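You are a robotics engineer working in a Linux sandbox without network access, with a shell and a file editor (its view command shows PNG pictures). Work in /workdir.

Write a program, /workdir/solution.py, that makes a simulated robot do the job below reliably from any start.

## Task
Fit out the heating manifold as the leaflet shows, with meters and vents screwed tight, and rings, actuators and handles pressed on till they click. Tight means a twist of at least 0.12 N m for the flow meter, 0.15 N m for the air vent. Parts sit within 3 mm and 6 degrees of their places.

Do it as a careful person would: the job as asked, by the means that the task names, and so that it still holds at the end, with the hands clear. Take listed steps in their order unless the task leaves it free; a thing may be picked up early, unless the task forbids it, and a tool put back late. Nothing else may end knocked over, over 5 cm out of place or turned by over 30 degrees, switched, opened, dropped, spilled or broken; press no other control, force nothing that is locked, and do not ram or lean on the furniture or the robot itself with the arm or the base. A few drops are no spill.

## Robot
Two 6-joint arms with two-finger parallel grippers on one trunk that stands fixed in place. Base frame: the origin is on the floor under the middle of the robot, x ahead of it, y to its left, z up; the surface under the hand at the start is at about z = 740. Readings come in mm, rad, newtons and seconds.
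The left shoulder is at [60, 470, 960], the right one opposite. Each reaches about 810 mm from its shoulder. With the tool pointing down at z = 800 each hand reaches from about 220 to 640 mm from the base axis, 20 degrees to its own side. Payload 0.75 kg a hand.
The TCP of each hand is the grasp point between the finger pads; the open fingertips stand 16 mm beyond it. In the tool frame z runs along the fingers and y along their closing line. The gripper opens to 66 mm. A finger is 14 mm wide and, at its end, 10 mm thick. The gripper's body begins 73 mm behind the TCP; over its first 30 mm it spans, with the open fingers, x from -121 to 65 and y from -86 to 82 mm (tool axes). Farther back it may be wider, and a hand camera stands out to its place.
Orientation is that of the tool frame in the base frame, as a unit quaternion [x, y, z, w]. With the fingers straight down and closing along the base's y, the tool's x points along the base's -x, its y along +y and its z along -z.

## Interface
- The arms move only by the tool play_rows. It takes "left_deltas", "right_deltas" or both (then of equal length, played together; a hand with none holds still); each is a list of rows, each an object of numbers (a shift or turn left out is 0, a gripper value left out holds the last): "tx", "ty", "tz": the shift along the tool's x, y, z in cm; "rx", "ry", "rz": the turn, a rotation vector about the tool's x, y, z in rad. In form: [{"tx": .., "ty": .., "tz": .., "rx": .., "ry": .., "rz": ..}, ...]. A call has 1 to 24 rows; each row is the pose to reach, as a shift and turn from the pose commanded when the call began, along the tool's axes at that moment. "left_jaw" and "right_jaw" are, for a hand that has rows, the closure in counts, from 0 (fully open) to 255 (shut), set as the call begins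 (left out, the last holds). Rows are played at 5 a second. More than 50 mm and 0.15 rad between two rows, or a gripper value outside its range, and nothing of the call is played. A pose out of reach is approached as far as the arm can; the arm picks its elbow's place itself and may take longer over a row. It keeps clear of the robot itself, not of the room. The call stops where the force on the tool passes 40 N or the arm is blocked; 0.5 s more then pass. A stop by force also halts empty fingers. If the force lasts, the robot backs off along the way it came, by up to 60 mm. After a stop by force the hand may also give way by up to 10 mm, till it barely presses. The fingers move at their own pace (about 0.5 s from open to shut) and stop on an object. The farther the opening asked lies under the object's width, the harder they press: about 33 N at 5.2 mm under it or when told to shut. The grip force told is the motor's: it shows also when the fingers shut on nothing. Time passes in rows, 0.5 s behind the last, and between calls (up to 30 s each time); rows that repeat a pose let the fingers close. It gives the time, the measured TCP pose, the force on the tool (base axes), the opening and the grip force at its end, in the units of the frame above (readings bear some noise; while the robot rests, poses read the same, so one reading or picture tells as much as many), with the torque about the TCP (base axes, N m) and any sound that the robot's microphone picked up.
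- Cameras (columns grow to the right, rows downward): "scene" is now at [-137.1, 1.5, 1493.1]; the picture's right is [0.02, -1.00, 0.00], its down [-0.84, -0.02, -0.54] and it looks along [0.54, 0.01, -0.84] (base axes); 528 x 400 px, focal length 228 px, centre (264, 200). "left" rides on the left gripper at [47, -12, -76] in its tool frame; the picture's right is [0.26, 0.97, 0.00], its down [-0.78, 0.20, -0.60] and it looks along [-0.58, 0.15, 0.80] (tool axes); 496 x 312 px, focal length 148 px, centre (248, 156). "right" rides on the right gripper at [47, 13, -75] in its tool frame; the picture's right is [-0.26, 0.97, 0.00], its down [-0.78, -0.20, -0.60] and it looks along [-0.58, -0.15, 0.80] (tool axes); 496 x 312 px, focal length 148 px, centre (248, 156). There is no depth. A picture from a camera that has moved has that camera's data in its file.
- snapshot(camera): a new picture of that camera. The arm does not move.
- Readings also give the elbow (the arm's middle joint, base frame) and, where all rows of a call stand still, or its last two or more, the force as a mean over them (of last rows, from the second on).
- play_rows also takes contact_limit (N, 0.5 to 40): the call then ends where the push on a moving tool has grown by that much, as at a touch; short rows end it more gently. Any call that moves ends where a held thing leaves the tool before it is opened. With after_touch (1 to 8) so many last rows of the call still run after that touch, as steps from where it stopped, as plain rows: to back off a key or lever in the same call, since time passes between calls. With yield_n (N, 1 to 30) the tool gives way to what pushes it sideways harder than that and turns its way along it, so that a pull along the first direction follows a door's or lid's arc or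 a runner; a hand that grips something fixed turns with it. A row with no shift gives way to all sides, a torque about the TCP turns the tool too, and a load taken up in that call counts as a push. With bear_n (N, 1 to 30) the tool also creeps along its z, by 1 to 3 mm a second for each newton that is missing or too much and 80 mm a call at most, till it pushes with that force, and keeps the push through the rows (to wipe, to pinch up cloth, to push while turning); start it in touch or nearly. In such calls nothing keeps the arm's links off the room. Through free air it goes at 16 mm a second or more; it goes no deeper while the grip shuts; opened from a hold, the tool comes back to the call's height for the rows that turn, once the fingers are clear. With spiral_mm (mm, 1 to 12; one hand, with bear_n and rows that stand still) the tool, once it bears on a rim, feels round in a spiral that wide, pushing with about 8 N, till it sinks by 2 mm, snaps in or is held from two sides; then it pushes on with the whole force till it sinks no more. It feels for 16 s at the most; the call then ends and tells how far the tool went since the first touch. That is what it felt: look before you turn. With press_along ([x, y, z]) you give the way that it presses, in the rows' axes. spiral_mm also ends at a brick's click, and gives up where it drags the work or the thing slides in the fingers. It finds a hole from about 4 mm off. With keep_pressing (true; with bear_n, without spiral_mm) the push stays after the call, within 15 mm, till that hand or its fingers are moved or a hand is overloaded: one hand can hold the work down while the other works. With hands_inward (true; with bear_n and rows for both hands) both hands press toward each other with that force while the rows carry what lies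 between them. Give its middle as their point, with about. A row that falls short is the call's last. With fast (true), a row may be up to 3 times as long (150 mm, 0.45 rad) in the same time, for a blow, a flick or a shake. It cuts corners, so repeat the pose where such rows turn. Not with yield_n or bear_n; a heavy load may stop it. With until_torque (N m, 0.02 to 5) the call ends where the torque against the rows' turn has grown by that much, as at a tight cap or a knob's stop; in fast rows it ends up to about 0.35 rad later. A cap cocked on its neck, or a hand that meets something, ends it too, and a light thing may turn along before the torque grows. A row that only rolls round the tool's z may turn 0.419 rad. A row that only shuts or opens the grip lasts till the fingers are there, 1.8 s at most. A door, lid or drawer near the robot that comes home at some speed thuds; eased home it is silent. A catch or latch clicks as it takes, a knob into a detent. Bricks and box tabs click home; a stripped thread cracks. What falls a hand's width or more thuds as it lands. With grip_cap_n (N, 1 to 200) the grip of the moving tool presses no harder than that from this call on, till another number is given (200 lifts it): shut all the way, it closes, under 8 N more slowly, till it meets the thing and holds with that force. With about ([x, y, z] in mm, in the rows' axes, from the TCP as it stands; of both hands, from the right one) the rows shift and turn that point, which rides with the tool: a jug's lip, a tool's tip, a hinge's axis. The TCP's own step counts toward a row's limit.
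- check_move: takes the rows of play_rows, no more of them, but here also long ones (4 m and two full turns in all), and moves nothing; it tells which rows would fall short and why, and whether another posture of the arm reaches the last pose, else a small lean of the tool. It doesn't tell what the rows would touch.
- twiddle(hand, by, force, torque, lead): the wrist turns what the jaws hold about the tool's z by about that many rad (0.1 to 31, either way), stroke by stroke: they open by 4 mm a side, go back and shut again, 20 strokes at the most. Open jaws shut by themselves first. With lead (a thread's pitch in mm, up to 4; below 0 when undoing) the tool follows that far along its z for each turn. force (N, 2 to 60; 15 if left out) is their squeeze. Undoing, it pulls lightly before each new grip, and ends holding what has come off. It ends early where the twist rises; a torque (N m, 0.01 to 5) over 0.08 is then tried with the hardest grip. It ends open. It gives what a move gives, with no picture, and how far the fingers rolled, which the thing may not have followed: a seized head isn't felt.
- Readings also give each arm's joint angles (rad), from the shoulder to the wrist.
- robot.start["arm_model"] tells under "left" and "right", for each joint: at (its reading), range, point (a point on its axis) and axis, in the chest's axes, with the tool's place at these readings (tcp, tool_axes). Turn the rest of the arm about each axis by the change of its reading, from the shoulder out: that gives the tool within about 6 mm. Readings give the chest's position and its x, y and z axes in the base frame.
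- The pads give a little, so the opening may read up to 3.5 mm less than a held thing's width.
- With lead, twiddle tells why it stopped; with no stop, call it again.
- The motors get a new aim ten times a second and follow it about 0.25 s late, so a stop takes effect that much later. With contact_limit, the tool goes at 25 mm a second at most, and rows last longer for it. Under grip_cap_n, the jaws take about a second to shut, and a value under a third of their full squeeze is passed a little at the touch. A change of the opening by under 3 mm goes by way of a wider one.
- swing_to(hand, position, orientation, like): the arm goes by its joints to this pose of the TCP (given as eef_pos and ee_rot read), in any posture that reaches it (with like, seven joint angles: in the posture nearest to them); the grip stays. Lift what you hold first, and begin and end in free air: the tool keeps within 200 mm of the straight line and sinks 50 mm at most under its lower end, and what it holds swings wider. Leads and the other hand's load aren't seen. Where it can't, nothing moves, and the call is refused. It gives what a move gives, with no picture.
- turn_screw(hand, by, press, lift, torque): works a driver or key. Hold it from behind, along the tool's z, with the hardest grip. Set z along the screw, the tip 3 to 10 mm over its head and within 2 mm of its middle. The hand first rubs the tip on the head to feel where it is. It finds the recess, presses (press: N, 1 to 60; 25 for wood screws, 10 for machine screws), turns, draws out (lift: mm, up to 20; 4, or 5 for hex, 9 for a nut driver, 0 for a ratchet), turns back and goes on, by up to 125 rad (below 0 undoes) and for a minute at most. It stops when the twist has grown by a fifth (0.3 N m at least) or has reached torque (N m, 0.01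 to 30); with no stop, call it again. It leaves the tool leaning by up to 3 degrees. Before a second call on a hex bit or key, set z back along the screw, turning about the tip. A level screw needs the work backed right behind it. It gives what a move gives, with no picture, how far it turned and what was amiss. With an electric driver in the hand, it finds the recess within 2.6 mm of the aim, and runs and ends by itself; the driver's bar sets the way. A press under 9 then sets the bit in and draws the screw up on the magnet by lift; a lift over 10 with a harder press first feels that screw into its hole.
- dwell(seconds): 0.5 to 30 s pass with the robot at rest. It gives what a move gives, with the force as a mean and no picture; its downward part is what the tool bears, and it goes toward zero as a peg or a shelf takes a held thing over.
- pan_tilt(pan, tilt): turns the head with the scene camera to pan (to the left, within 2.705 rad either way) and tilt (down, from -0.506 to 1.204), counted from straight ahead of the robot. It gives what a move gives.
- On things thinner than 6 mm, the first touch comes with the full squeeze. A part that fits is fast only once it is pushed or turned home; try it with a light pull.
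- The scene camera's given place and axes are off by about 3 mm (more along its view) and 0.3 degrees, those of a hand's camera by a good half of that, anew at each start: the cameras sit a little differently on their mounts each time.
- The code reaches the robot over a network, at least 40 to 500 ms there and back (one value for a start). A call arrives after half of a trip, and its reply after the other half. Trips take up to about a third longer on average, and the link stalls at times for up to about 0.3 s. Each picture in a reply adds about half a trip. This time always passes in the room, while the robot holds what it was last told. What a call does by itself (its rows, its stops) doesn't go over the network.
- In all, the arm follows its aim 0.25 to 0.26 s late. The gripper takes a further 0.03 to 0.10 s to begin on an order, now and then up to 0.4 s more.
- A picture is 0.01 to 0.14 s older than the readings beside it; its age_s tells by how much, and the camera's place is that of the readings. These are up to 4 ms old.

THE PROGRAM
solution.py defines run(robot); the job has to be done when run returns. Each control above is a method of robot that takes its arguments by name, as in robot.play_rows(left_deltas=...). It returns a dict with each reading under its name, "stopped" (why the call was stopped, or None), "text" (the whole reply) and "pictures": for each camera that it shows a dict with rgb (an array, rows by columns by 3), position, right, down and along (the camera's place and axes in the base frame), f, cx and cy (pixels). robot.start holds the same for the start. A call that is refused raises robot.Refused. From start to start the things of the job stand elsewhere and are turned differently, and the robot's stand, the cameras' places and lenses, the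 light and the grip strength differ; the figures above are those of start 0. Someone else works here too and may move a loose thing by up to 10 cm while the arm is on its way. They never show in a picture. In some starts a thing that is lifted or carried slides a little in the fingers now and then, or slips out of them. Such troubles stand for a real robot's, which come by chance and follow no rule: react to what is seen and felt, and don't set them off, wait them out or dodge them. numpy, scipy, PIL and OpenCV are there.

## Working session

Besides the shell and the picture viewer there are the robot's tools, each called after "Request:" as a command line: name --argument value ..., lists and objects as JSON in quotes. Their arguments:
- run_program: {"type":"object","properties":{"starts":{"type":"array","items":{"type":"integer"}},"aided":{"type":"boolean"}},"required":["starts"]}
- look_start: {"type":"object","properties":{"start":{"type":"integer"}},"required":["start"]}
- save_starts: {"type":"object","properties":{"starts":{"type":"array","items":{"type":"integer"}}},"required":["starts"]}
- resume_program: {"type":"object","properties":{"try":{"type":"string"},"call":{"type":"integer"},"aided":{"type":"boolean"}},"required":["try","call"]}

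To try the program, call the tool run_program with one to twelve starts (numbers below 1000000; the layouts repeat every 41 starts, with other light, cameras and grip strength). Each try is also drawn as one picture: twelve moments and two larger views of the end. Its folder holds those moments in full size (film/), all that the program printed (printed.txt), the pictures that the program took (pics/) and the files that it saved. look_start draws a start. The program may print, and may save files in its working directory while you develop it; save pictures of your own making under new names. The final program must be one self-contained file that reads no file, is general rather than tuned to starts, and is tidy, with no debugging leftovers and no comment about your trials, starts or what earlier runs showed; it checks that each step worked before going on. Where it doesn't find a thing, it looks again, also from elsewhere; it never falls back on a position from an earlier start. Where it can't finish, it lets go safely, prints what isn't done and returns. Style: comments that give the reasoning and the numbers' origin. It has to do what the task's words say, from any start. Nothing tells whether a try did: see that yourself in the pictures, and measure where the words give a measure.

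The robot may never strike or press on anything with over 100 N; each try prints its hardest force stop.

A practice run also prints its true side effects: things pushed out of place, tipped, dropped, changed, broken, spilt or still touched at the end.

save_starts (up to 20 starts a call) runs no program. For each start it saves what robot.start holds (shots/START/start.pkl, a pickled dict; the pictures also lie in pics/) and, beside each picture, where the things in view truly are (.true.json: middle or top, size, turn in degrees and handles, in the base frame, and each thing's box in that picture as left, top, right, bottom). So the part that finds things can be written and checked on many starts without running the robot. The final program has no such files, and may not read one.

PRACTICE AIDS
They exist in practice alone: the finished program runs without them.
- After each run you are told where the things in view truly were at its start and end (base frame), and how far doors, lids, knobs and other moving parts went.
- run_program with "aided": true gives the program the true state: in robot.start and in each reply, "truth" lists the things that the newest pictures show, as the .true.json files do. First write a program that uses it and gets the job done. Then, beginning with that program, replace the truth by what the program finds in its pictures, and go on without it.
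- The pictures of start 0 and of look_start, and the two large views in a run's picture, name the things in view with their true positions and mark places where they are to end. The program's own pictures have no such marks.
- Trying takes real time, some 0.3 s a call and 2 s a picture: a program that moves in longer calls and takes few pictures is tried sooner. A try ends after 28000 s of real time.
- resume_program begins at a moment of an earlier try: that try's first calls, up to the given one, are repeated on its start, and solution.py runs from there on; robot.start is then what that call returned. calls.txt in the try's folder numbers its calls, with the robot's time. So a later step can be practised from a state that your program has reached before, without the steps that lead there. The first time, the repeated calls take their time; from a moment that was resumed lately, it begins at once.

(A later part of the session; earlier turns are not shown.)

```bash
cd /workdir; cat src/g_plan.py
```

```text
from f_scene import *  # DEV

# ---------------------------------------------------------------- room for the hand

def box_points(low, high, step):
    """Points on the faces of a box."""
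    axes = [np.linspace(a, b, int(np.ceil((b - a) / step)) + 1) for a, b in zip(low, high)]
    grid = np.stack(np.meshgrid(*axes), -1).reshape(-1, 3)
    return grid[((grid == low) | (grid == high)).any(1)]


# The gripper in the tool frame. Fingers: shut, but thickened by the least play of 3.5 mm a side.
# Body: the rail, the hand's camera, the housing on the other side, and the wrist.
FINGERS = np.array([[x, side * y, z] for z in (16, 11, 5, -2, -10, -19, -29, -40, -51, -62, -73) for side in (-1, 1)
                    for x in finger_half_width(z) * np.linspace(-1, 1, 3 if z > -5 else 5)
                    for y in (0.01, 3.5 + finger_thickness(z))], np.float32)
BODY = np.vstack([box_points(np.array(low), np.array(high), 24) for low, high in (
    ((-20, -84, -80), (20, 84, PALM)), ((35, -22, -73), (58, 22, -72)), ((64, -22, -90), (65, 22, -83)),
    ((-121, -24, -97), (-38, 24, -96)), ((-121, -24, -135), (-120, 24, -116)),
    ((-38, -35, -225), (32, 35, -90)))]).astype(np.float32)
BODY = BODY[np.unique(np.round(BODY / 12), axis=0, return_index=True)[1]]


def finger_points(tools, widths):
    """The fingers at these poses, set for parts of these widths."""
    tools = tools.astype(np.float32)
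    spread = (np.asarray(widths)[..., None] / 2 * tools[..., :3, 1]).astype(np.float32)
    return apply(tools, FINGERS) + np.sign(FINGERS[:, 1:2]) * spread[..., None, :]


class Heights:
    """A plan of how high things stand, 1 mm a cell, widened by several margins."""

    CORNER, SHAPE = np.array([100, -850]), (780, 1600)
    MARGINS = (1.5, 3.5, 5.5, 8.5, 16.5)
    PLAY = (3.5, 4.5, 5.5, 7.0)      # how far beside a part each finger opens, for each of the first four
    TRAVEL_FLOOR = TABLE_Z + 98      # over a flow meter on the board, in case one has been moved

    def __init__(self, solids):
        plan = np.full(self.SHAPE, 10 * TABLE_Z, np.uint16)      # in tenths of a millimetre
        for solid in sorted(solids, key=lambda s: s[:, 2].max()):
            outline = cv2.convexHull(np.round(16 * (solid[:, :2] - self.CORNER)[:, ::-1]).astype(np.int32))
            cv2.fillConvexPoly(plan, outline, round(10 * solid[:, 2].max()), shift=4)
        self.plans = [cv2.dilate(plan, np.ones((3, 3)))]
        for step in np.diff(self.MARGINS).astype(int):
            disc = norm(pixel_grid((-step, -step), (2 * step + 1,) * 2)) < step + 0.4
            self.plans.append(cv2.dilate(self.plans[-1], disc.astype(np.uint8)))

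    def cells(self, points):
        rows, columns = (np.clip(points[..., k] + np.float32(0.5 - self.CORNER[k]), 0, self.SHAPE[k] - 1).astype(np.int32) for k in (0, 1))
        return rows * self.SHAPE[1] + columns

    def gap(self, points, level):
        """How far a set of points (last but one axis) stays above everything."""
        return (points[..., 2] - np.float32(0.1) * self.plans[level].take(self.cells(points))).min(-1)

    def room(self, tools, widths, eased=0):
        """For each pose the number of margins (0 to 4) by which the fingers pass; 0 if the body doesn't.

        The more the limits are eased (0 to 2), the closer the hand may come to things.
        """
        room = np.zeros(len(tools), int)
        left = np.flatnonzero(self.gap(apply(tools.astype(np.float32), BODY), 3 - eased) > 6 - 2.7 * eased)
        fingers = finger_points(tools[left], np.broadcast_to(widths, len(tools))[left])
        for level in range(4):
            free = self.gap(fingers, level) > (1.2, -1.5, -2.5)[eased]
            left, fingers = left[free], fingers[free]
            room[left] += 1
        return room

    def free_to_travel(self, tools, arm):
        """Whether the hand and its load keep well clear of everything at these poses."""
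        points = [finger_points(tools, arm.opening), apply(tools, BODY)]
        if arm.load:
            points.append(apply(tools @ arm.load.pose, arm.load.kind.points))
        points = np.concatenate(points, -2)
        return (self.gap(points, 4) > 14) & (points[..., 2].min(-1) > self.TRAVEL_FLOOR)

    def spots(self, radius, table_edge):
        """Places on the table or the board with level ground within a radius, and how far that reaches."""
        plan = self.plans[0][::4, ::4]
        level = (cv2.morphologyEx(plan, cv2.MORPH_GRADIENT, np.ones((2, 2))) == 0) & (plan < 10 * (TABLE_Z + BOARD_HEIGHT + 1))
        level[:max(0, int(table_edge + 10 - self.CORNER[0]) // 4)] = False
        reach = 4 * cv2.distanceTransform(level.astype(np.uint8), cv2.DIST_L2, 5)
        cells = np.argwhere(reach > radius)
        return np.column_stack([4 * cells + self.CORNER, plan[tuple(cells.T)] / 10]), reach[tuple(cells.T)]


# ---------------------------------------------------------------- grasps and plans
#
# Plans are compared by a cost in which 1 is about as bad as leaning the hand by 45 degrees.

# tool: the tool's pose in the part's frame as the fingers come; held: the same once they have shut.
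# width: what they shut to; span: what they have to clear when open.
GRASP = np.dtype([("tool", float, (4, 4)), ("held", float, (4, 4)), ("width", float), ("span", float), ("cost", float)])


def square_grasps(kind):
    """The grasps that close squarely across a part's axis; the fingers may come at any angle to it.

    Held at 45 degrees, a lying part is brought upright by leaning the hand over from one side to the other.
    """
    found = []
    x, z = np.meshgrid(np.arange(-27, 27.1), np.arange(0.25, kind.length, 0.5) - kind.length / 2)
    # A handle may be held across its thickness, at the hub or on a wing, or by the wings' ends.
    for across, aside in ((0, 0), (0, -21), (0, 21), (1, 0)) if kind.winged else ((1, 0),):
        # How far the part stands out toward a finger, over the plane in which the finger lies.
        relief = np.zeros_like(x)
        for s in kind.stack:
            half = s[across] * (np.abs(x) < s[1 - across]) if kind.winged else np.sqrt(np.maximum(s[0] ** 2 - x ** 2, 0))
            relief = np.maximum(relief, half * (z > s[-2]) * (z < s[-1]))
        points, relief = np.column_stack([x[relief > 0], 0 * x[relief > 0], z[relief > 0]]), relief[relief > 0]
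        side = pose(np.zeros(3), turn((1 - across) * np.pi / 2 * EZ))
        for slant, hold, depth in itertools.product(range(-144, 145, 8), kind.holds, (0, 4, 8, 11, 14.5)):
            along = turn(slant * DEG * EY) @ -EZ
            tool = tool_pose(aside * EX + (hold - kind.length / 2) * EZ - depth * along, along, EY)
            u, _, w = apply(inverse(tool), points).T
            inside = np.minimum(FINGER_TIP - w, finger_half_width(w) - np.abs(u))
            half = relief[inside > -1.5].max()
            touched = (inside > 0.5) & (w > -10) & (relief > half - 0.15)
            if not touched.any() or w.min() < PALM + 14:
                continue
            # A short line of contact lets the part swivel, and one near the pad's rim may be missed.
            line, margin = np.ptp(points[touched, 2]), inside[touched].max()
            if line >= 5 and margin >= 2.4:
                # Thin stems and wings, a handle's span and a hexagon's corners are poor holds.
                poor = half > 25 or half < 5 or (kind is METER and half > 12)
                found.append((side @ tool, side @ tool, 2 * half, 2 * half,
                              0.25 * max(0, 6 - margin) + 0.15 * max(0, 9 - line)
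                              + 0.01 * abs(hold - kind.holds[0]) + 0.8 * poor + 0.05 * abs(aside)))
    return np.array(found, GRASP)


def awkward_grasps(kind, square):
    """Grasps that only serve to get a hemmed-in part into the open."""
    # With half the usual play, or askew, so that closing swings a slim part into line; a light
    # handle gives way the most.
    found = [(tool, held, width, span - 3.5, cost + 1.5) for tool, held, width, span, cost in square]
    slim = square[square["width"] < 24]
    for tip, swivel in itertools.product((0, -17, 17, -28, 28), (0, -17, 17)) if kind.winged else ((-17, 0), (17, 0)):
        askew = np.hypot(tip, swivel) * DEG
        twist = pose(8 * EZ) @ pose(np.zeros(3), turn([tip * DEG, 0, swivel * DEG])) @ pose(-8 * EZ)
        # The pads meet the part over some 16 mm, which takes that much more opening.
        found += [(tool @ twist, held, width, (span + 16 * np.sin(askew)) / np.cos(askew), cost + 1.5 + 2 * askew)
                  for tool, held, width, span, cost in slim if askew]
    # End to end along the part's axis; a handle by the height of one wing.
    ends = [([0, y, 3.5], 14) for y in (-17, 17)] if kind.winged else [([0, 0, 0], kind.length)] * (kind.length < 55)
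    for (middle, width), azimuth, depth in itertools.product(ends, range(0, 360, 15) if kind.winged else [0], (6, 10, 13.5)):
        along = heading(azimuth * DEG)
        tool = tool_pose(middle - depth * along, along, EZ)
        found.append((tool, tool, width, width, 1.5 + 0.05 * depth))
    return np.array(found, GRASP)


def frames_of(kind, placed):
    """All the poses in which a part would look as it does at this one."""
    frames = placed @ kind.symmetries
    return np.concatenate([frames, frames @ pose(np.zeros(3), turn(np.pi * EY))]) if kind is RING else frames


class Plan:
    """To take a thing, seen as lying in a frame, with an arm by a grasp; cost counts all that follows, too."""

    def __init__(self, cost, thing, arm, grasp, frame):
        self.cost, self.thing, self.arm, self.grasp, self.frame = cost, thing, arm, grasp, frame
        self.seat = None      # where to fit it, or else ...
        self.rest = None      # ... the pose at which to set it down, or else ...
        self.avoid = None     # ... it goes anywhere in the open, maybe away from this point


class Drag:
    """To press on a thing with shut fingers, from a tool pose, and slide it along the ground by a shift."""

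    def __init__(self, cost, thing, arm, start, shift):
        self.cost, self.thing, self.arm, self.start, self.shift = cost, thing, arm, start, shift


class Planner:
    DETOUR = 2.5         # setting a part down and taking it up again
    EASY = 3.2           # up to this, a part is taken as it lies

    def __init__(self, scene, arms):
        self.scene, self.arms = scene, arms
        self.square = {kind: square_grasps(kind) for kind in KINDS}
        self.any_grasp = {kind: np.concatenate([square, awkward_grasps(kind, square)]) for kind, square in self.square.items()}
        self.setbacks = []      # tool poses at which something went wrong

    def rate(self, arms, heights, tools, spans, rise=60 * EZ, eased=0):
        """Each arm's cost of working at these tool poses; inf where the hand can't, or can't leave by the shift rise.

        Plans are made with stricter limits than they are carried out with (eased), as no grip comes out quite as planned.
        """
        costs = np.full((len(arms), len(tools)), np.inf)
        lean, skew = np.arccos(np.clip(-tools[:, 2, 2], -1, 1)), np.abs(tools[:, 2, 1])
        left = np.flatnonzero((lean < (58 + 5 * eased) * DEG) & (skew < 0.7 + 0.05 * eased))
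        for arm, row in zip(arms, costs):
            q = np.stack([arm.joints(tools[left]), arm.joints(shifted(tools[left], rise))])
            # Leave the joints some room for corrections, more so where the elbow or the wrist is nearly straight.
            slack = np.minimum(q - JOINT_LOW, JOINT_HIGH - q).min((0, 2))
            straight = np.minimum(q[..., 2] - 0.42, q[..., 4] - 0.32).min(0)
            strain = np.maximum(0, 1 - straight / 0.42) + 0.15 * np.abs(q[0, :, 3]) + 0.04 * np.abs(q[0, :, 5])
            row[left] = np.where((slack > 0.06 - 0.028 * eased) & (straight > -0.04 * eased), strain, np.inf)
        left = np.flatnonzero(np.isfinite(costs).any(0))
        room = heights.room(tools[left], np.broadcast_to(spans, len(tools))[left], eased)
        costs[:, left] += np.array([np.inf, 2.5, 1.0, 0.3, 0.0])[room] + (lean[left] / (45 * DEG)) ** 2 + 1.5 * skew[left]
        for setback in self.setbacks:
            distance, rotation = apart(tools[left], setback)
            costs[:, left] += 1.2 * np.exp(-(distance / 20) ** 2 - (rotation / 0.6) ** 2)
        return costs

    def options(self, heights, kind, placed, grasps, rise=60 * EZ, eased=0):
        """For each arm and grasp, the least cost of holding a part at this pose, and the frame that gives it."""
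        frames = frames_of(kind, placed)
        table = np.stack([self.rate(self.arms, heights, (batch[:, None] @ grasps["tool"]).reshape(-1, 4, 4),
                                    np.tile(grasps["span"], len(batch)), rise, eased).reshape(len(self.arms), len(batch), -1)
                          for batch in np.split(frames, max(1, len(frames) // 12))], 1).reshape(len(self.arms), len(frames), -1)
        return table.min(1), frames[table.argmin(1)]

    def takings(self, thing, grasps, gone=(), eased=0):
        """The options for taking a thing up, if some other things were gone."""
        seat = self.scene.seat_around(thing)
        return self.options(Heights(self.scene.solids([thing, *gone], seat)), thing.kind, thing.pose, grasps,
                            self.rise_from(seat) if seat else 60 * EZ, eased)

    def rise_from(self, seat):
        """From where a part comes to its seat: along its axis, and from above."""
        return self.scene.seat_pose(seat)[:3, 2] * (seat.entry + seat.guide + 15) + 25 * EZ

    def resting_places(self, heights, kind, tilts, arm=None, avoid=None):
        """(cost, pose) for setting a part down, maybe by a given arm: where both get at it, and where either does with ease."""
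        places = []
        for tilt in tilts:
            upright = tilt in (0, 180)
            spots, reach = heights.spots(12 + (kind.radius if upright else norm(kind.points).max()), self.scene.table_edge)
            # Near the table's edge a part might roll off, and near the manifold it would be in the way.
            costs = np.maximum(60 - reach, 0) / 40 + np.maximum(self.scene.table_edge + 90 - spots[:, 0], 0) / 50
            costs[~self.scene.in_work_area(spots) | (apply(inverse(self.scene.manifold.pose), spots)[:, 0] > -235)] = np.inf
            if arm:
                costs += np.maximum(norm(spots[:, :2] - arm.shoulder[:2]) - 560, 0) / 3
            if avoid is not None:
                costs += np.maximum(230 - norm(spots[:, :2] - avoid[:2]), 0) / 15
            # An upright hand works best from 330 to 530 mm from its shoulder.
            stretch = [(np.maximum(np.abs(norm(spots[:, :2] - a.shoulder[:2]) - 430) - 100, 0) / 90) ** 2 for a in self.arms]
            for strain in [sum(stretch)] * (6 if upright else 2) + stretch * (2 if upright else 1):
                if not np.isfinite(costs).any():
                    break
                best = np.argmin(costs + strain)
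                for azimuth in np.arange(0, 180 if upright else 360, 30) if kind.winged or not upright else (0,):
                    rotation = turn(azimuth * DEG * EZ) @ turn(tilt * DEG * EY)
                    places.append((costs[best] + kind.rests[tilt], pose(spots[best] + kind.lowest(rotation) * EZ, rotation)))
                costs[norm(spots - spots[best]) < 35] = np.inf
        return places

    def fitting(self, thing, seat):
        """The first step of the best way to get a thing onto a seat, or None."""
        kind, grasps = thing.kind, self.square[thing.kind]
        taking, frames = self.takings(thing, grasps)
        if np.isinf(taking).all():
            return None
        heights, holding = Heights(self.scene.solids([thing])), grasps["cost"]
        fitting = holding + self.options(Heights(self.scene.solids([thing], seat)), kind, self.scene.seat_pose(seat),
                                         grasps, self.rise_from(seat))[0]
        total, rests = taking + fitting, np.full(taking.shape, None)
        places, tables = [], []
        # Resting places are dear to rate, so each batch is only tried if the plan is still poor.
        for batch, good in (([0], self.DETOUR), ([tilt for tilt in kind.rests if tilt], 2 * self.DETOUR + 2)):
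            if total.min() < fitting.min() + good + 0.5:
                break
            more = self.resting_places(heights, kind, batch)
            places, tables = places + more, tables + [self.options(heights, kind, rest, grasps)[0] for _, rest in more]
            if not places:
                continue
            onward, table = fitting, np.array(tables)
            for _ in range(3):      # the cost from having it in hand, with up to three more stops
                from_place = (table + onward).min((1, 2)) + [cost for cost, _ in places] + self.DETOUR
                by_place = table + holding + from_place[:, None, None]
                onward = np.minimum(fitting, by_place.min(0))
            better = taking + by_place.min(0) < total
            total, rests = np.where(better, taking + by_place.min(0), total), np.where(better, by_place.argmin(0), rests)
        best = np.unravel_index(total.argmin(), total.shape)
        if np.isinf(total[best]):
            return None
        plan = Plan(total[best], thing, self.arms[best[0]], grasps[best[1]], frames[best])
        plan.seat, plan.rest = (seat, None) if rests[best] is None else (None, places[rests[best]][1])
        return plan

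    def moving(self, thing, avoid=None, eased=0):
        """The best way to take a thing by any grasp at all and put it in the open, or None."""
        grasps = self.any_grasp[thing.kind]
        costs, frames = self.takings(thing, grasps, eased=eased)
        costs = costs + grasps["cost"]
        best = np.unravel_index(costs.argmin(), costs.shape)
        if np.isinf(costs[best]):
            return None
        plan = Plan(costs[best], thing, self.arms[best[0]], grasps[best[1]], frames[best])
        plan.avoid = avoid
        return plan

    def clearing(self, thing, grasps):
        """A plan that moves another part out of the way to a thing, if that makes taking it much easier."""
        def ease(gone):
            return (self.takings(thing, grasps, gone)[0] + grasps["cost"]).min()

        # A leaning hand reaches over parts up to 230 mm away.
        gone = sorted((t for t in self.scene.parts() if t is not thing and norm(t.middle - thing.middle) < 230),
                      key=lambda t: -norm(t.middle - thing.middle))
        now, freed = ease([]), ease(gone)
        if now < self.EASY or not freed + 1.5 < now:
            return None
        for other in list(gone):
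            if ease([t for t in gone if t is not other]) <= min(max(freed + 0.7, self.EASY), now - 1.5):
                gone.remove(other)
        return min(filter(None, (self.moving(other, thing.middle) for other in gone)), key=lambda plan: plan.cost, default=None)

    def dragging(self, thing):
        """The best way to slide a thing that is out of any good grasp's reach to a better place, or None."""
        kind, grasps, shut = thing.kind, self.square[thing.kind], -7      # shut fingers need no play
        heights, points = Heights(self.scene.solids([thing])), apply(thing.pose, np.vstack([kind.points, kind.points / 2]))

        def rate(tools):
            """The fingertips may sink by 4 mm under the thing's top."""
            return np.minimum(*(self.rate(self.arms, heights, shifted(tools, -4 * EZ), shut, eased=e) + 1.5 * e for e in (1, 2)))

        # The fingertips' lowest corner is set on the thing's top; the nearer to its middle, the less it tips.
        tools = np.array([pointing_down(0 * EZ, yaw * DEG, lean * DEG * heading(azimuth * DEG)) for yaw in range(0, 360, 10)
                          for lean in range(0, 57, 7) for azimuth in range(0, 360, 12 if lean else 360)])
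        corners = finger_points(tools, shut)
        lowness = np.exp(corners[..., 2:].min(1, keepdims=True) - corners[..., 2:])
        tools = shifted(tools, -(lowness * corners).sum(1) / lowness.sum(1))
        top = points[points[:, 2] > points[:, 2].max() - 1]
        asides = np.unique(np.round(np.multiply.outer([0, 0.3, 0.5, 0.7], top[::len(top) // 6 + 1] - top.mean(0)).reshape(-1, 3) / 5), axis=0) * 5
        starts = np.concatenate([shifted(tools, top.mean(0) + aside) for aside in asides])
        tipping = np.repeat(0.01 * norm(asides) ** 2, len(tools))
        best = np.argsort(np.concatenate([rate(batch).min(0) for batch in np.split(starts, len(asides))]) + tipping)[:300]
        starts, tipping, drags = starts[best], tipping[best], []
        for way in heading(np.arange(0, 360, 20) * DEG):
            costs = rate(starts)
            for length in range(15, 121, 15):
                # Under the load the sticking joints fall some 10 mm short.
                end, shift = shifted(thing.pose, length * way), (length + 10) * way
                costs = np.maximum(costs, rate(shifted(starts, shift)))
                if heights.gap(points + length * way, 0) < -3 or end[0, 3] < self.scene.table_edge + 50 or np.isinf(costs).all():
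                    break
                ease = min((self.options(heights, kind, end, grasps)[0] + grasps["cost"]).min(), 12)
                k, i = np.unravel_index((costs + tipping).argmin(), costs.shape)
                nearer = norm(thing.middle - self.arms[k].shoulder) - norm(end[:3, 3] - self.arms[k].shoulder)
                if ease < 12 or nearer > 0:
                    drags.append(Drag(3 + (costs[k, i] + tipping[i] + ease) / 2 - nearer / 100, thing, self.arms[k], starts[i], shift))
        return min(drags, key=lambda drag: drag.cost, default=None)

    def next_step(self, seat):
        """What to do next for a seat, or None."""
        things = self.scene.parts(seat.kind)
        plans = [self.fitting(thing, seat) for thing in things]
        # Something seen only once may be a mistake.
        plan = min(filter(None, plans), key=lambda plan: plan.cost + 2 * max(0, 2 - plan.thing.belief), default=None)
        if plan:
            return self.clearing(plan.thing, self.square[seat.kind]) or plan
        for thing in things:
            plan = self.clearing(thing, self.square[seat.kind]) or self.moving(thing)
            if not plan or plan.cost > 4.5:
                plan = min(filter(None, (plan, self.dragging(thing))), key=lambda plan: plan.cost, default=None)
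            plan = plan or self.clearing(thing, self.any_grasp[seat.kind]) or self.moving(thing, eased=1)
            if plan:
                return plan
        return None
```

```bash
cd /workdir; cat src/h_work.py
```

```text
from g_plan import *  # DEV

# ---------------------------------------------------------------- handling a part

class Load:
    """A part between the fingers. They fix its y and keep its axis square to y; it may still slide and swivel."""

    def __init__(self, kind, held, width):
        self.kind, self.width = kind, width
        self.pose = self.gripped = held       # in the tool frame: as known now, and as expected from the grip
        self.spreads = np.array([0.9, 0.9, 0.03])

    def moved(self, change):
        """The gripped pose after a slide along the tool's x and z and a swivel about its y."""
        return pose(self.gripped[:3, 3] + [change[0], 0, change[1]], turn(change[2] * EY) @ self.gripped[:3, :3])

    def observe(self, eyes, view):
        """Corrects the pose by a picture; returns whether that showed the part."""
        guesses = [view.tool @ t for t in (self.pose, self.moved([0, 8, 0]), self.moved([0, 0, 0.4]), self.moved([0, 0, -0.4]))]
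        sightings = eyes.refine(view, [Sighting(self.kind.index, t[:3, 3], t[:3, 2], t[:3, 1]) for t in guesses], 3)
        s = sightings[0] if sightings[0].seen > 0.8 else max(sightings, key=lambda s: s.seen)
        if s.seen < 0.4:
            return False
        axes, expected = view.tool[:3, :3], view.tool @ self.gripped
        slides, swivel = axes[:, [0, 2]], np.cross(axes[:, 1], expected[:3, 2])
        axis = -s.axis if self.kind is RING and s.axis @ expected[:3, 2] < 0 else s.axis
        weight = np.zeros((3, 3))
        weight[:2, :2], weight[2, 2] = slides.T @ s.weight @ slides, swivel @ s.axis_weight @ swivel + 1e-3
        seen = np.append(np.linalg.solve(weight[:2, :2], slides.T @ s.weight @ (s.middle - expected[:3, 3])),
                         np.arctan2(axis @ swivel, axis @ expected[:3, 2]))
        if misfit(seen, np.linalg.inv(np.linalg.inv(weight) + np.diag(self.spreads ** 2))) > 20:
            self.spreads = np.array([5.0, 5.0, 0.25])      # it has slid, so the picture knows better
        self.pose = self.moved(np.linalg.solve(weight + np.diag(self.spreads ** -2), weight @ seen))
        return True


class Hands:
    """The steps that the job is made of. Each checks its outcome and raises Trouble if that is wrong."""

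    def __init__(self, robot):
        self.robot, self.scene = robot, Scene()
        self.arms = [Arm(robot, "left"), Arm(robot, "right")]
        self.planner = Planner(self.scene, self.arms)
        self.parked = set()
        self.last_seen = {}      # for each kind, where a part of it was last in a hand

    # -------- getting there

    def way_up(self, arm, q, heights):
        """Joint readings from q upward, 10 mm apart, and the index of the first from which the hand may travel."""
        poses = shifted(arm.true(q), np.arange(10, 260, 10)[:, None] * EZ)
        ups = arm.joints(poses)
        straight = np.cumprod(arm.reaches(poses) & (ups[:, 2] > 0.4) & (np.abs(ups - np.vstack([q, ups[:-1]])) < 0.3).all(1))
        way = np.vstack([q, ups[straight > 0]])
        # Where the arm is too short to go on straight up, the shoulder lifts it as a whole.
        way = np.vstack([way, way[-1] - np.outer(0.016 * np.arange(1, 31), np.eye(6)[1])])
        free = heights.free_to_travel(arm.true(way), arm)
        return way, int(free.argmax()) if free.any() else len(way) - 1

    def travel(self, arm, goal, descend=True):
        """Goes up, over and (with descend) straight down to a pose; the other arm first makes way."""
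        for other in self.arms:
            if other is not arm:
                self.park(other)
        self.parked.discard(arm)
        self.go_over(arm, goal, descend)

    def go_over(self, arm, goal, descend):
        if not arm.reaches(goal):
            raise Trouble("a pose is out of reach")
        heights = Heights(self.scene.solids())
        (up, i), (down, j) = (self.way_up(arm, q, heights) for q in (arm.q, arm.joints(goal)))
        for extra in range(0, 30, 2):
            rise, fall = up[:i + extra + 1], down[:j + extra + 1]
            over = np.linspace(rise[-1], fall[-1], 40)
            if heights.free_to_travel(arm.true(over), arm).all():
                break
        else:
            raise Trouble("there is no free way")
        distances, rotations = apart(arm.true(over[:-1]), arm.true(over[1:]))
        over = np.linspace(over[0], over[-1], int(max(distances.max() / 32, rotations.max() / 0.1) * 39) + 2)
        # The top is held for a row, so that the lagging arm doesn't cut the corner on its way down.
        fall = fall if descend else fall[j:]
        stopped = arm.follow(np.vstack([rise[2::2], over, *([fall[-1], fall[:-1:2][::-1]] if len(fall) > 1 else [])]))
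        self.feel_load(arm)
        if stopped:
            raise Trouble("the way was stopped: %s" % stopped)

    def park(self, arm):
        """High up in front of its own shoulder, an arm is clear of the other one and of everything on the table."""
        if arm not in self.parked:
            self.go_over(arm, pointing_down([330, arm.shoulder[1] * 1.06, 1060]), True)
            self.parked.add(arm)

    def hover(self, arm, goal):
        """Goes to where the hand's camera has a good view of what lies at the goal, and takes a picture."""
        backed = [shifted(goal, -back * goal[:3, 2]) for back in (70, 45, 20, 0)]
        self.travel(arm, next((t for t in backed if arm.reaches(t)), goal), descend=False)
        return arm.look()

    def look_over(self, point, yaw=0.0, back=0.0, arm=None, search=True):
        """Takes in a picture of a point from above. With yaw 0 the camera looks away from the arm's shoulder."""
        arm = arm or min(self.arms, key=lambda arm: norm(arm.shoulder - point))
        outward = unit((point - arm.shoulder) * [1, 1, 0])
        yaw += np.arctan2(*outward[1::-1])
        # The camera looks 36 degrees past the fingers, so they hang before the point; if that is too far out, nearer in.
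        poses = np.array([pointing_down([*(point - back * heading(yaw) - inward * outward)[:2], max(point[2] + 90, TABLE_Z + 135)],
                                        yaw, lean * outward) for inward in [*range(0, 200, 20), -40, -80] for lean in (0.0, 0.3)])
        poses = poses[arm.reaches(poses) & (Heights(self.scene.solids()).gap(apply(poses, BODY), 4) > -60)]
        if not len(poses):
            return None
        if not arm.load:
            arm.aim_jaws(FULL_OPENING)
        self.travel(arm, poses[0], descend=False)
        view = arm.look()
        self.scene.observe(view, search)
        return view

    def rise(self, arm):
        """Goes straight up till the hand is free to travel; returns why it was stopped, or None."""
        way, top = self.way_up(arm, arm.q, Heights(self.scene.solids()))
        return arm.follow(way[np.r_[1:top:2, top]]) if top else None

    # -------- taking and leaving

    def feel_load(self, arm):
        if arm.load and arm.opening < 3:
            kind, arm.load = arm.load.kind, None
            self.last_seen[kind] = arm.tool[:3, 3] * [1, 1, 0] + TABLE_Z * EZ
            raise Trouble("the %s slipped out" % kind.name)

    def best_tool(self, arm, heights, frames, held, span, rise=60 * EZ):
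        """Of the frames that a part may take, the one that suits the hand best, and the opening to work with."""
        tools = frames @ inverse(held)
        for eased in range(3):
            costs = self.planner.rate([arm], heights, tools, span, rise, eased)[0] + 0.1 * apart(tools, arm.tool)[1]
            best = costs.argmin()
            if np.isfinite(costs[best]):
                room = heights.room(tools[best:best + 1], span, eased)[0]
                return frames[best], min(span + 2 * heights.PLAY[room - 1], FULL_OPENING)
        raise Trouble("there is no room for the hand")

    def sight(self, thing, view):
        """Takes in a picture that has to show the thing."""
        before = thing.sightings[-1]
        self.scene.observe(view)
        if thing.sightings[-1] is before or thing not in self.scene.things:
            thing.belief -= 1
            self.scene.tidy()
            raise Trouble("the %s isn't where it was" % thing.kind.name)

    def pick(self, plan):
        arm, thing, kind = plan.arm, plan.thing, plan.thing.kind
        grasp, held, width, span, _ = plan.grasp
        seat = self.scene.seat_around(thing)
        self.last_seen[kind] = thing.middle

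        def choose(frames):
            if not len(frames):
                raise Trouble("the %s lies otherwise than it seemed" % kind.name)
            return self.best_tool(arm, Heights(self.scene.solids([thing], seat)), frames, inverse(grasp), span,
                                  self.planner.rise_from(seat) if seat else 60 * EZ)

        arm.aim_jaws(FULL_OPENING)
        view = self.hover(arm, plan.frame @ grasp)
        thing.doubt()
        self.sight(thing, view)
        frame, _ = choose(frames_of(kind, thing.pose))
        # A second look from just over the part: it is sharper, and someone may have moved the part meanwhile.
        tips = finger_points(frame @ grasp, width)[:, 2].min()
        self.travel(arm, shifted(frame @ grasp, max(apply(frame, kind.points)[:, 2].max() + 8 - tips, 22) * EZ))
        self.sight(thing, arm.look())
        frames = frames_of(kind, thing.pose)
        frame, opening = choose(frames[apart(frames, frame)[1] < 0.45])
        goal = frame @ grasp
        # Should this fail, the next plan will rather try another way.
        self.planner.setbacks.append(goal)
        arm.aim_jaws(opening)
        arm.settle(shifted(goal, (arm.tool[2, 3] - goal[2, 3]) * EZ), EZ, 1.0)
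        if arm.opening > opening + 2:
            arm.stay()
        stopped = arm.move(goal, 8)
        if not stopped:
            arm.settle(goal, EZ, 1.0)
        if stopped or arm.tool[2, 3] - goal[2, 3] > 3.5:
            raise Trouble("the fingers met something on their way to the %s" % kind.name)
        arm.grip(0)
        # The pads give by up to 3.5 mm, and a hexagon is 3.5 mm narrower over its flats.
        if not -5.5 < arm.opening - width < 2.5:
            closed = arm.opening
            arm.grip(opening)
            raise Trouble("the fingers closed to %.0f mm on the %s, not to %.0f" % (closed, kind.name, width))
        # Closing squares the part up with the pads; what remains of the hand's miss is a slide and a swivel.
        load, missed = Load(kind, inverse(held), width), inverse(arm.tool) @ goal @ inverse(held)
        slide, swivel = missed[:3, 3] - load.pose[:3, 3], rotvec(missed[:3, :3] @ load.pose[:3, :3].T)[1]
        load.pose = load.gripped = load.moved([slide[0], slide[2], swivel])
        if thing.axis[2] < 0.999 or span != width:
            load.spreads = np.array([1.3, 1.3, 0.07])
        arm.load = load
        self.scene.forget(thing)
        self.lift(arm, seat)
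        self.planner.setbacks.pop()

    def drag(self, plan):
        """The pads grip better than the table does, so a part under a pressing fingertip comes along."""
        arm, thing, planned = plan.arm, plan.thing, plan.thing.middle
        arm.aim_jaws(FULL_OPENING)
        self.travel(arm, shifted(plan.start, 25 * EZ))
        thing.doubt()
        self.sight(thing, arm.look())
        start = shifted(plan.start, thing.middle - planned)
        self.planner.setbacks.append(start)
        arm.grip(0)
        arm.move(shifted(start, 6 * EZ), 6)
        arm.settle(shifted(start, 6 * EZ), EZ, 1.0)
        path = arm.joints(shifted(start, np.r_[np.zeros(5), np.linspace(0, 1, 15)][:, None] * plan.shift + 2 * EZ))
        arm.follow(path, bear_n=3, press_along=(-start[2, :3]).tolist())
        self.rise(arm)
        self.scene.forget(thing)
        self.look_over(thing.middle + plan.shift / 2)

    def lift(self, arm, seat):
        """Takes the load up, first drawing it out of a seat or from under the manifold if it lies there."""
        if seat:
            shifts = [(seat.entry + seat.guide + 10) * self.scene.seat_pose(seat)[:3, 2]]
        else:
            heights, points = Heights(self.scene.solids()), apply(arm.tool @ arm.load.pose, arm.load.kind.points)
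            shifts = [reach * heading(azimuth) for reach in range(0, 70, 10) for azimuth in np.arange(12) * 30 * DEG]
            shift = next((s for s in shifts if heights.gap(points + s + 45 * EZ, 0) > 0 and self.planner.rate(
                [arm], heights, shifted(arm.tool, s + 15 * EZ)[None], arm.load.width, 45 * EZ, 1) < np.inf), 0 * EZ)
            shifts = [15 * EZ, shift + 15 * EZ] if shift.any() else [24 * EZ]
        stopped = any(arm.move(goal, 8) for goal in [shifted(arm.tool, s) for s in shifts]) or self.rise(arm)
        self.feel_load(arm)
        if stopped:
            raise Trouble("the lift was stopped: %s" % arm.reply["stopped"])

    def let_go(self, arm, opening):
        arm.restate_command()
        arm.grip(opening)
        arm.load = None

    def set_down(self, arm, rest):
        load, kind = arm.load, arm.load.kind
        frame, _ = self.best_tool(arm, Heights(self.scene.solids()), frames_of(kind, rest), load.pose, load.width)
        view = self.hover(arm, frame @ inverse(load.pose))
        self.scene.observe(view)
        load.observe(self.scene.eyes, view)
        heights = Heights(self.scene.solids())
        if heights.gap(apply(rest, kind.points), 2) < -2:
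            raise Trouble("the place for the %s is taken" % kind.name)
        frame, opening = self.best_tool(arm, heights, frames_of(kind, rest), load.pose, load.width)
        goal = frame @ inverse(load.pose)
        self.travel(arm, shifted(goal, 14 * EZ))
        # The soft arm turns 1.5 mm too many into a touch of 2 N or so.
        if not arm.move(shifted(goal, -1.5 * EZ), 4) and arm.tool[2, 3] > goal[2, 3] + 1.8:
            arm.settle(goal, EZ, 4.0)
        self.feel_load(arm)
        self.let_go(arm, opening + 4)
        self.scene.expect(kind, rest)
        self.last_seen[kind] = rest[:3, 3]
        self.rise(arm)

    def put_away(self, arm, avoid=None):
        """Sets the load down at the best place that its grip allows."""
        load, kind, heights = arm.load, arm.load.kind, Heights(self.scene.solids())
        places = self.planner.resting_places(heights, kind, kind.rests, arm, avoid)
        # At worst it is let go just as it hangs under upright fingers, when these or it are nearly down.
        for cost, rest in places[::3]:
            hanging = pointing_down(0 * EZ, np.arctan2(*(rest[:3, 3] - arm.shoulder)[1::-1])) @ load.pose
            up = max(-apply(hanging, kind.points)[:, 2].min(), FINGER_TIP + 4) - kind.lowest(rest[:3, :3])
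            places.append((cost + 8, shifted(hanging, rest[:3, 3] + up * EZ)))
        costs = [cost + self.planner.rate([arm], heights, frames_of(kind, rest) @ inverse(load.pose), load.width).min()
                 for cost, rest in places]
        if not np.isfinite(costs).any():
            raise Trouble("there is no place for the %s" % kind.name)
        self.set_down(arm, places[np.argmin(costs)][1])

    # -------- fitting

    def aim(self, arm, high):
        """Finds the manifold and the load anew in a picture; from high up, the hand looks on till the manifold is sure."""
        view = arm.look()
        self.scene.observe(view, search=False)
        if arm.load:
            arm.load.observe(self.scene.eyes, view)
        for yaw in (0.0, 1.0, -1.0, 2.0) * high:
            if self.scene.manifold.missed == 0 and self.scene.manifold.agreeing >= 2:
                return
            self.look_over(apply(self.scene.manifold.pose, [[-90, 0, 100]])[0], yaw, 60, arm, search=False)
        if high:
            raise Trouble("the manifold isn't where it was")

    def fit(self, arm, seat):
        scene, load, mouth = self.scene, arm.load, seat.entry + seat.guide

        def goal(out):
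            """The tool pose at which the part is this far out of its place."""
            return shifted(scene.manifold.pose @ local, out * axis) @ inverse(load.pose)

        def remaining():
            return (arm.tool @ load.pose - scene.seat_pose(seat))[:3, 3] @ axis

        scene.manifold.doubt(1.0)
        for high in (True, False):
            frame, opening = self.best_tool(arm, Heights(scene.solids(bare=seat)), frames_of(seat.kind, scene.seat_pose(seat)),
                                            load.pose, load.width, self.planner.rise_from(seat))
            local, axis = inverse(scene.manifold.pose) @ frame, frame[:3, 2] * np.sign(frame[:3, 2] @ scene.seat_pose(seat)[:3, 2])
            self.travel(arm, goal(mouth + 12 + 6 * high), descend=not high)
            self.aim(arm, high)
        arm.move(goal(mouth + 5), 4)
        arm.settle(goal(mouth + 5), axis)
        arm.clicked = False
        self.trace("over", arm, remaining())  # DEV
        # 6 mm too far on a rim are under 10 N on the soft arm, so the way in is tried in such stages.
        for out in sorted({max(out, seat.thread) for out in (mouth - 6, seat.entry - 6, 0)}, reverse=True):
            arm.move(goal(out), 6 if out > seat.entry - 7 and remaining() < mouth else 3)
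            self.feel_load(arm)
            self.trace("stage %d" % out, arm, remaining())  # DEV
            if remaining() > out + 3:
                break
        # An upright part that is well into its hole drops the rest of the way; the others have to be pushed home.
        drops = not seat.clicks and seat.kind is not CAP
        near = seat.thread + (0.4 * (seat.entry - seat.thread) if drops else 2.5)
        push = dict(press_along=(-axis @ arm.tool[:3, :3]).tolist())
        if remaining() > near and not arm.clicked:
            arm.stay(2, bear_n=12, spiral_mm=4.5, **push)
            self.trace("spiral", arm, remaining())  # DEV
        for force in (14, 20, 26) if seat.clicks else () if drops else (8,):
            if not arm.clicked and remaining() < 6:
                arm.stay(6, bear_n=force, **push)
                self.trace("push %d" % force, arm, remaining())  # DEV
        scene.manifold.doubt(1.5)
        self.feel_load(arm)
        if not (arm.clicked if seat.clicks else remaining() < near + 0.5):
            short = remaining()
            self.planner.setbacks.append(goal(0))
            arm.move(goal(mouth + 10), 6)
            load.spreads = np.maximum(load.spreads, [2.0, 2.0, 0.08])
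            raise Trouble("the %s stuck %.0f mm short" % (seat.name, short))
        self.let_go(arm, opening)
        seat.filled, seat.done = True, seat.clicks
        self.rise(arm)

    def inspect(self, seat):
        """Makes sure by pictures that a part sits in its place; if it doesn't, it counts as loose again."""
        scene, sightings = self.scene, []
        allowed = 2.6 + 1.6 * seat.thread * (seat.turned < 2 * np.pi)
        for yaw in (0.0, 1.3, -1.3, 2.2):
            view = self.look_over(scene.seat_pose(seat)[:3, 3], yaw, 70, search=False)
            t = scene.seat_pose(seat)
            axis = t[:3, 2]
            guesses = [Sighting(seat.kind.index, t[:3, 3] + out * axis, axis, t[:3, 1]) for out in (0, 7)]
            s = max(scene.eyes.refine(view, guesses, 3), key=lambda s: s.seen) if view else guesses[0]
            # Where on the seat's axis the part is seen, if it is on that axis.
            out = axis @ s.weight @ (s.middle - t[:3, 3]) / misfit(axis, s.weight)
            self.trace("inspect seen %.2f out %.1f sd %.1f off %.1f tilt %.0f" % (s.seen, out, misfit(axis, s.weight) ** -0.5, misfit(s.middle - t[:3, 3] - out * axis, loosened(s.weight, 1.0)), angle(s.axis, axis) / DEG), seat)  # DEV
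            if s.seen > 0.5 and misfit(s.middle - t[:3, 3] - out * axis, loosened(s.weight, 1.0)) < 12 and angle(s.axis, axis) < 0.3:
                sightings.append((out, misfit(axis, s.weight)))
                outs, weights = np.transpose(sightings)
                if np.average(outs, weights=weights) + (yaw < 2) * weights.sum() ** -0.5 < allowed:
                    return
        seat.filled = seat.done = False
        seat.turned, self.last_seen[seat.kind] = 0.0, t[:3, 3]
        scene.expect(seat.kind, t)
        raise Trouble("the %s doesn't sit in its place" % seat.name)

    def stroke_range(self, heights, arm, tool, width):
        """The joints for the start of the longest clockwise roll that has room, and that roll's length."""
        q = np.tile(arm.joints(tool), (109, 1))
        q[:, 5] = arm.sign * np.linspace(-2.7, 2.7, 109)
        room = heights.room(arm.true(q), width)
        for least in (3, 2, 1):
            # For each roll, how many more follow it without a break.
            runs = np.array([np.cumprod(room[i:i + 55] >= least).sum() for i in range(len(q))])
            if runs.max() > (30 if least > 1 else 8):
                break
        else:
            raise Trouble("there is no room to turn")
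        return q[runs.argmax()], 0.05 * (runs.max() - 1)

    def tighten(self, seat):
        """Screws a part down by strokes of the wrist, with the fingers straight over its top."""
        scene, kind = self.scene, seat.kind
        # The width held and the TCP's height over the foot. A meter is held just over its hexagon,
        # since a weak grip slips on its thin tube at little more than the twist that is asked for.
        width, hold = (19.5, 43) if kind is METER else (30.4, 59)

        def grip_point():
            return scene.seat_pose(seat)[:3, 3] + (hold - kind.length / 2) * EZ

        arm = min(self.arms, key=lambda arm: norm(arm.shoulder - grip_point()))
        q, stroke = self.stroke_range(Heights(scene.solids(bare=seat)), arm, pointing_down(grip_point()), width)
        arm.aim_jaws(FULL_OPENING)
        self.travel(arm, arm.true(q), descend=False)
        self.aim(arm, False)
        goal = pose(grip_point(), arm.true(q)[:3, :3])
        above = shifted(goal, (kind.length + seat.thread + 3 + FINGER_TIP - hold) * EZ)
        arm.grip(width + 8)
        arm.move(above)
        arm.settle(above, EZ, 1.0)
        if not arm.move(goal, 8):
            arm.settle(goal, EZ)
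        # The wrist's own friction shows in the torque; the readings while the part is loose tell how much.
        loose, snug, limit = [0.06], [], seat.turned + 4.5 * 2 * np.pi

        def tight():
            """Readings scatter by 0.03 N m, so one has to be far over the mark, a few well over it, or many just over it."""
            return any(len(snug) >= least and np.mean(snug[-count:]) > factor * seat.torque
                       for least, count, factor in ((2, 1, 2.3), (4, 3, 1.6), (12, 8, 1.1)))

        while not tight() and seat.turned < limit and len(snug) < 20:
            arm.grip(0)
            if abs(arm.opening - width) > 4.5:
                arm.grip(width + 8)
                raise Trouble("the fingers missed the %s" % seat.name)
            left = stroke
            while not tight() and left > 0.05:
                # The thread has three turns; then the twist rises within half a rad, so that bit goes in short steps.
                if snug:
                    went = arm.roll(min(0.12, left), 0.13)
                else:
                    went = arm.roll(left, 0.3 if seat.turned + left < 17 else 0.12, until_torque=seat.torque)
                twist = arm.moment[2] - np.median(loose)
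                if arm.reply["stopped"] or twist > 0.6 * seat.torque:
                    snug.append(max(twist, 0))
                elif len(snug) < 3 or max(twist, *snug[-2:]) < 0.6 * seat.torque:
                    loose, snug = loose + [arm.moment[2]], []
                else:
                    snug.append(twist)
                # Fingers that slip for long work their way off the part, so they take it anew after 0.6 rad.
                seat.turned, left = seat.turned + went, min(left - max(went, 0.05), 0.6 if snug else np.inf)
                note("twist", round(seat.turned, 2), round(arm.moment[2], 3), arm.reply["stopped"] and "STOP", arm.reply[arm.side + "_finger_force"], arm.robot.yaw(kind, arm))  # DEV
            self.let_go(arm, width + 8)
            if not tight():
                arm.roll((q[5] - arm.q[5]) * arm.sign, 0.4)
        scene.manifold.doubt(1.5)
        self.rise(arm)
        if not tight():
            raise Trouble("the %s doesn't get tight" % seat.name)
        if seat.turned < 16:      # too early for three turns: it may be cocked
            self.inspect(seat)

    def trace(self, *words):  # DEV
        pass  # DEV
```

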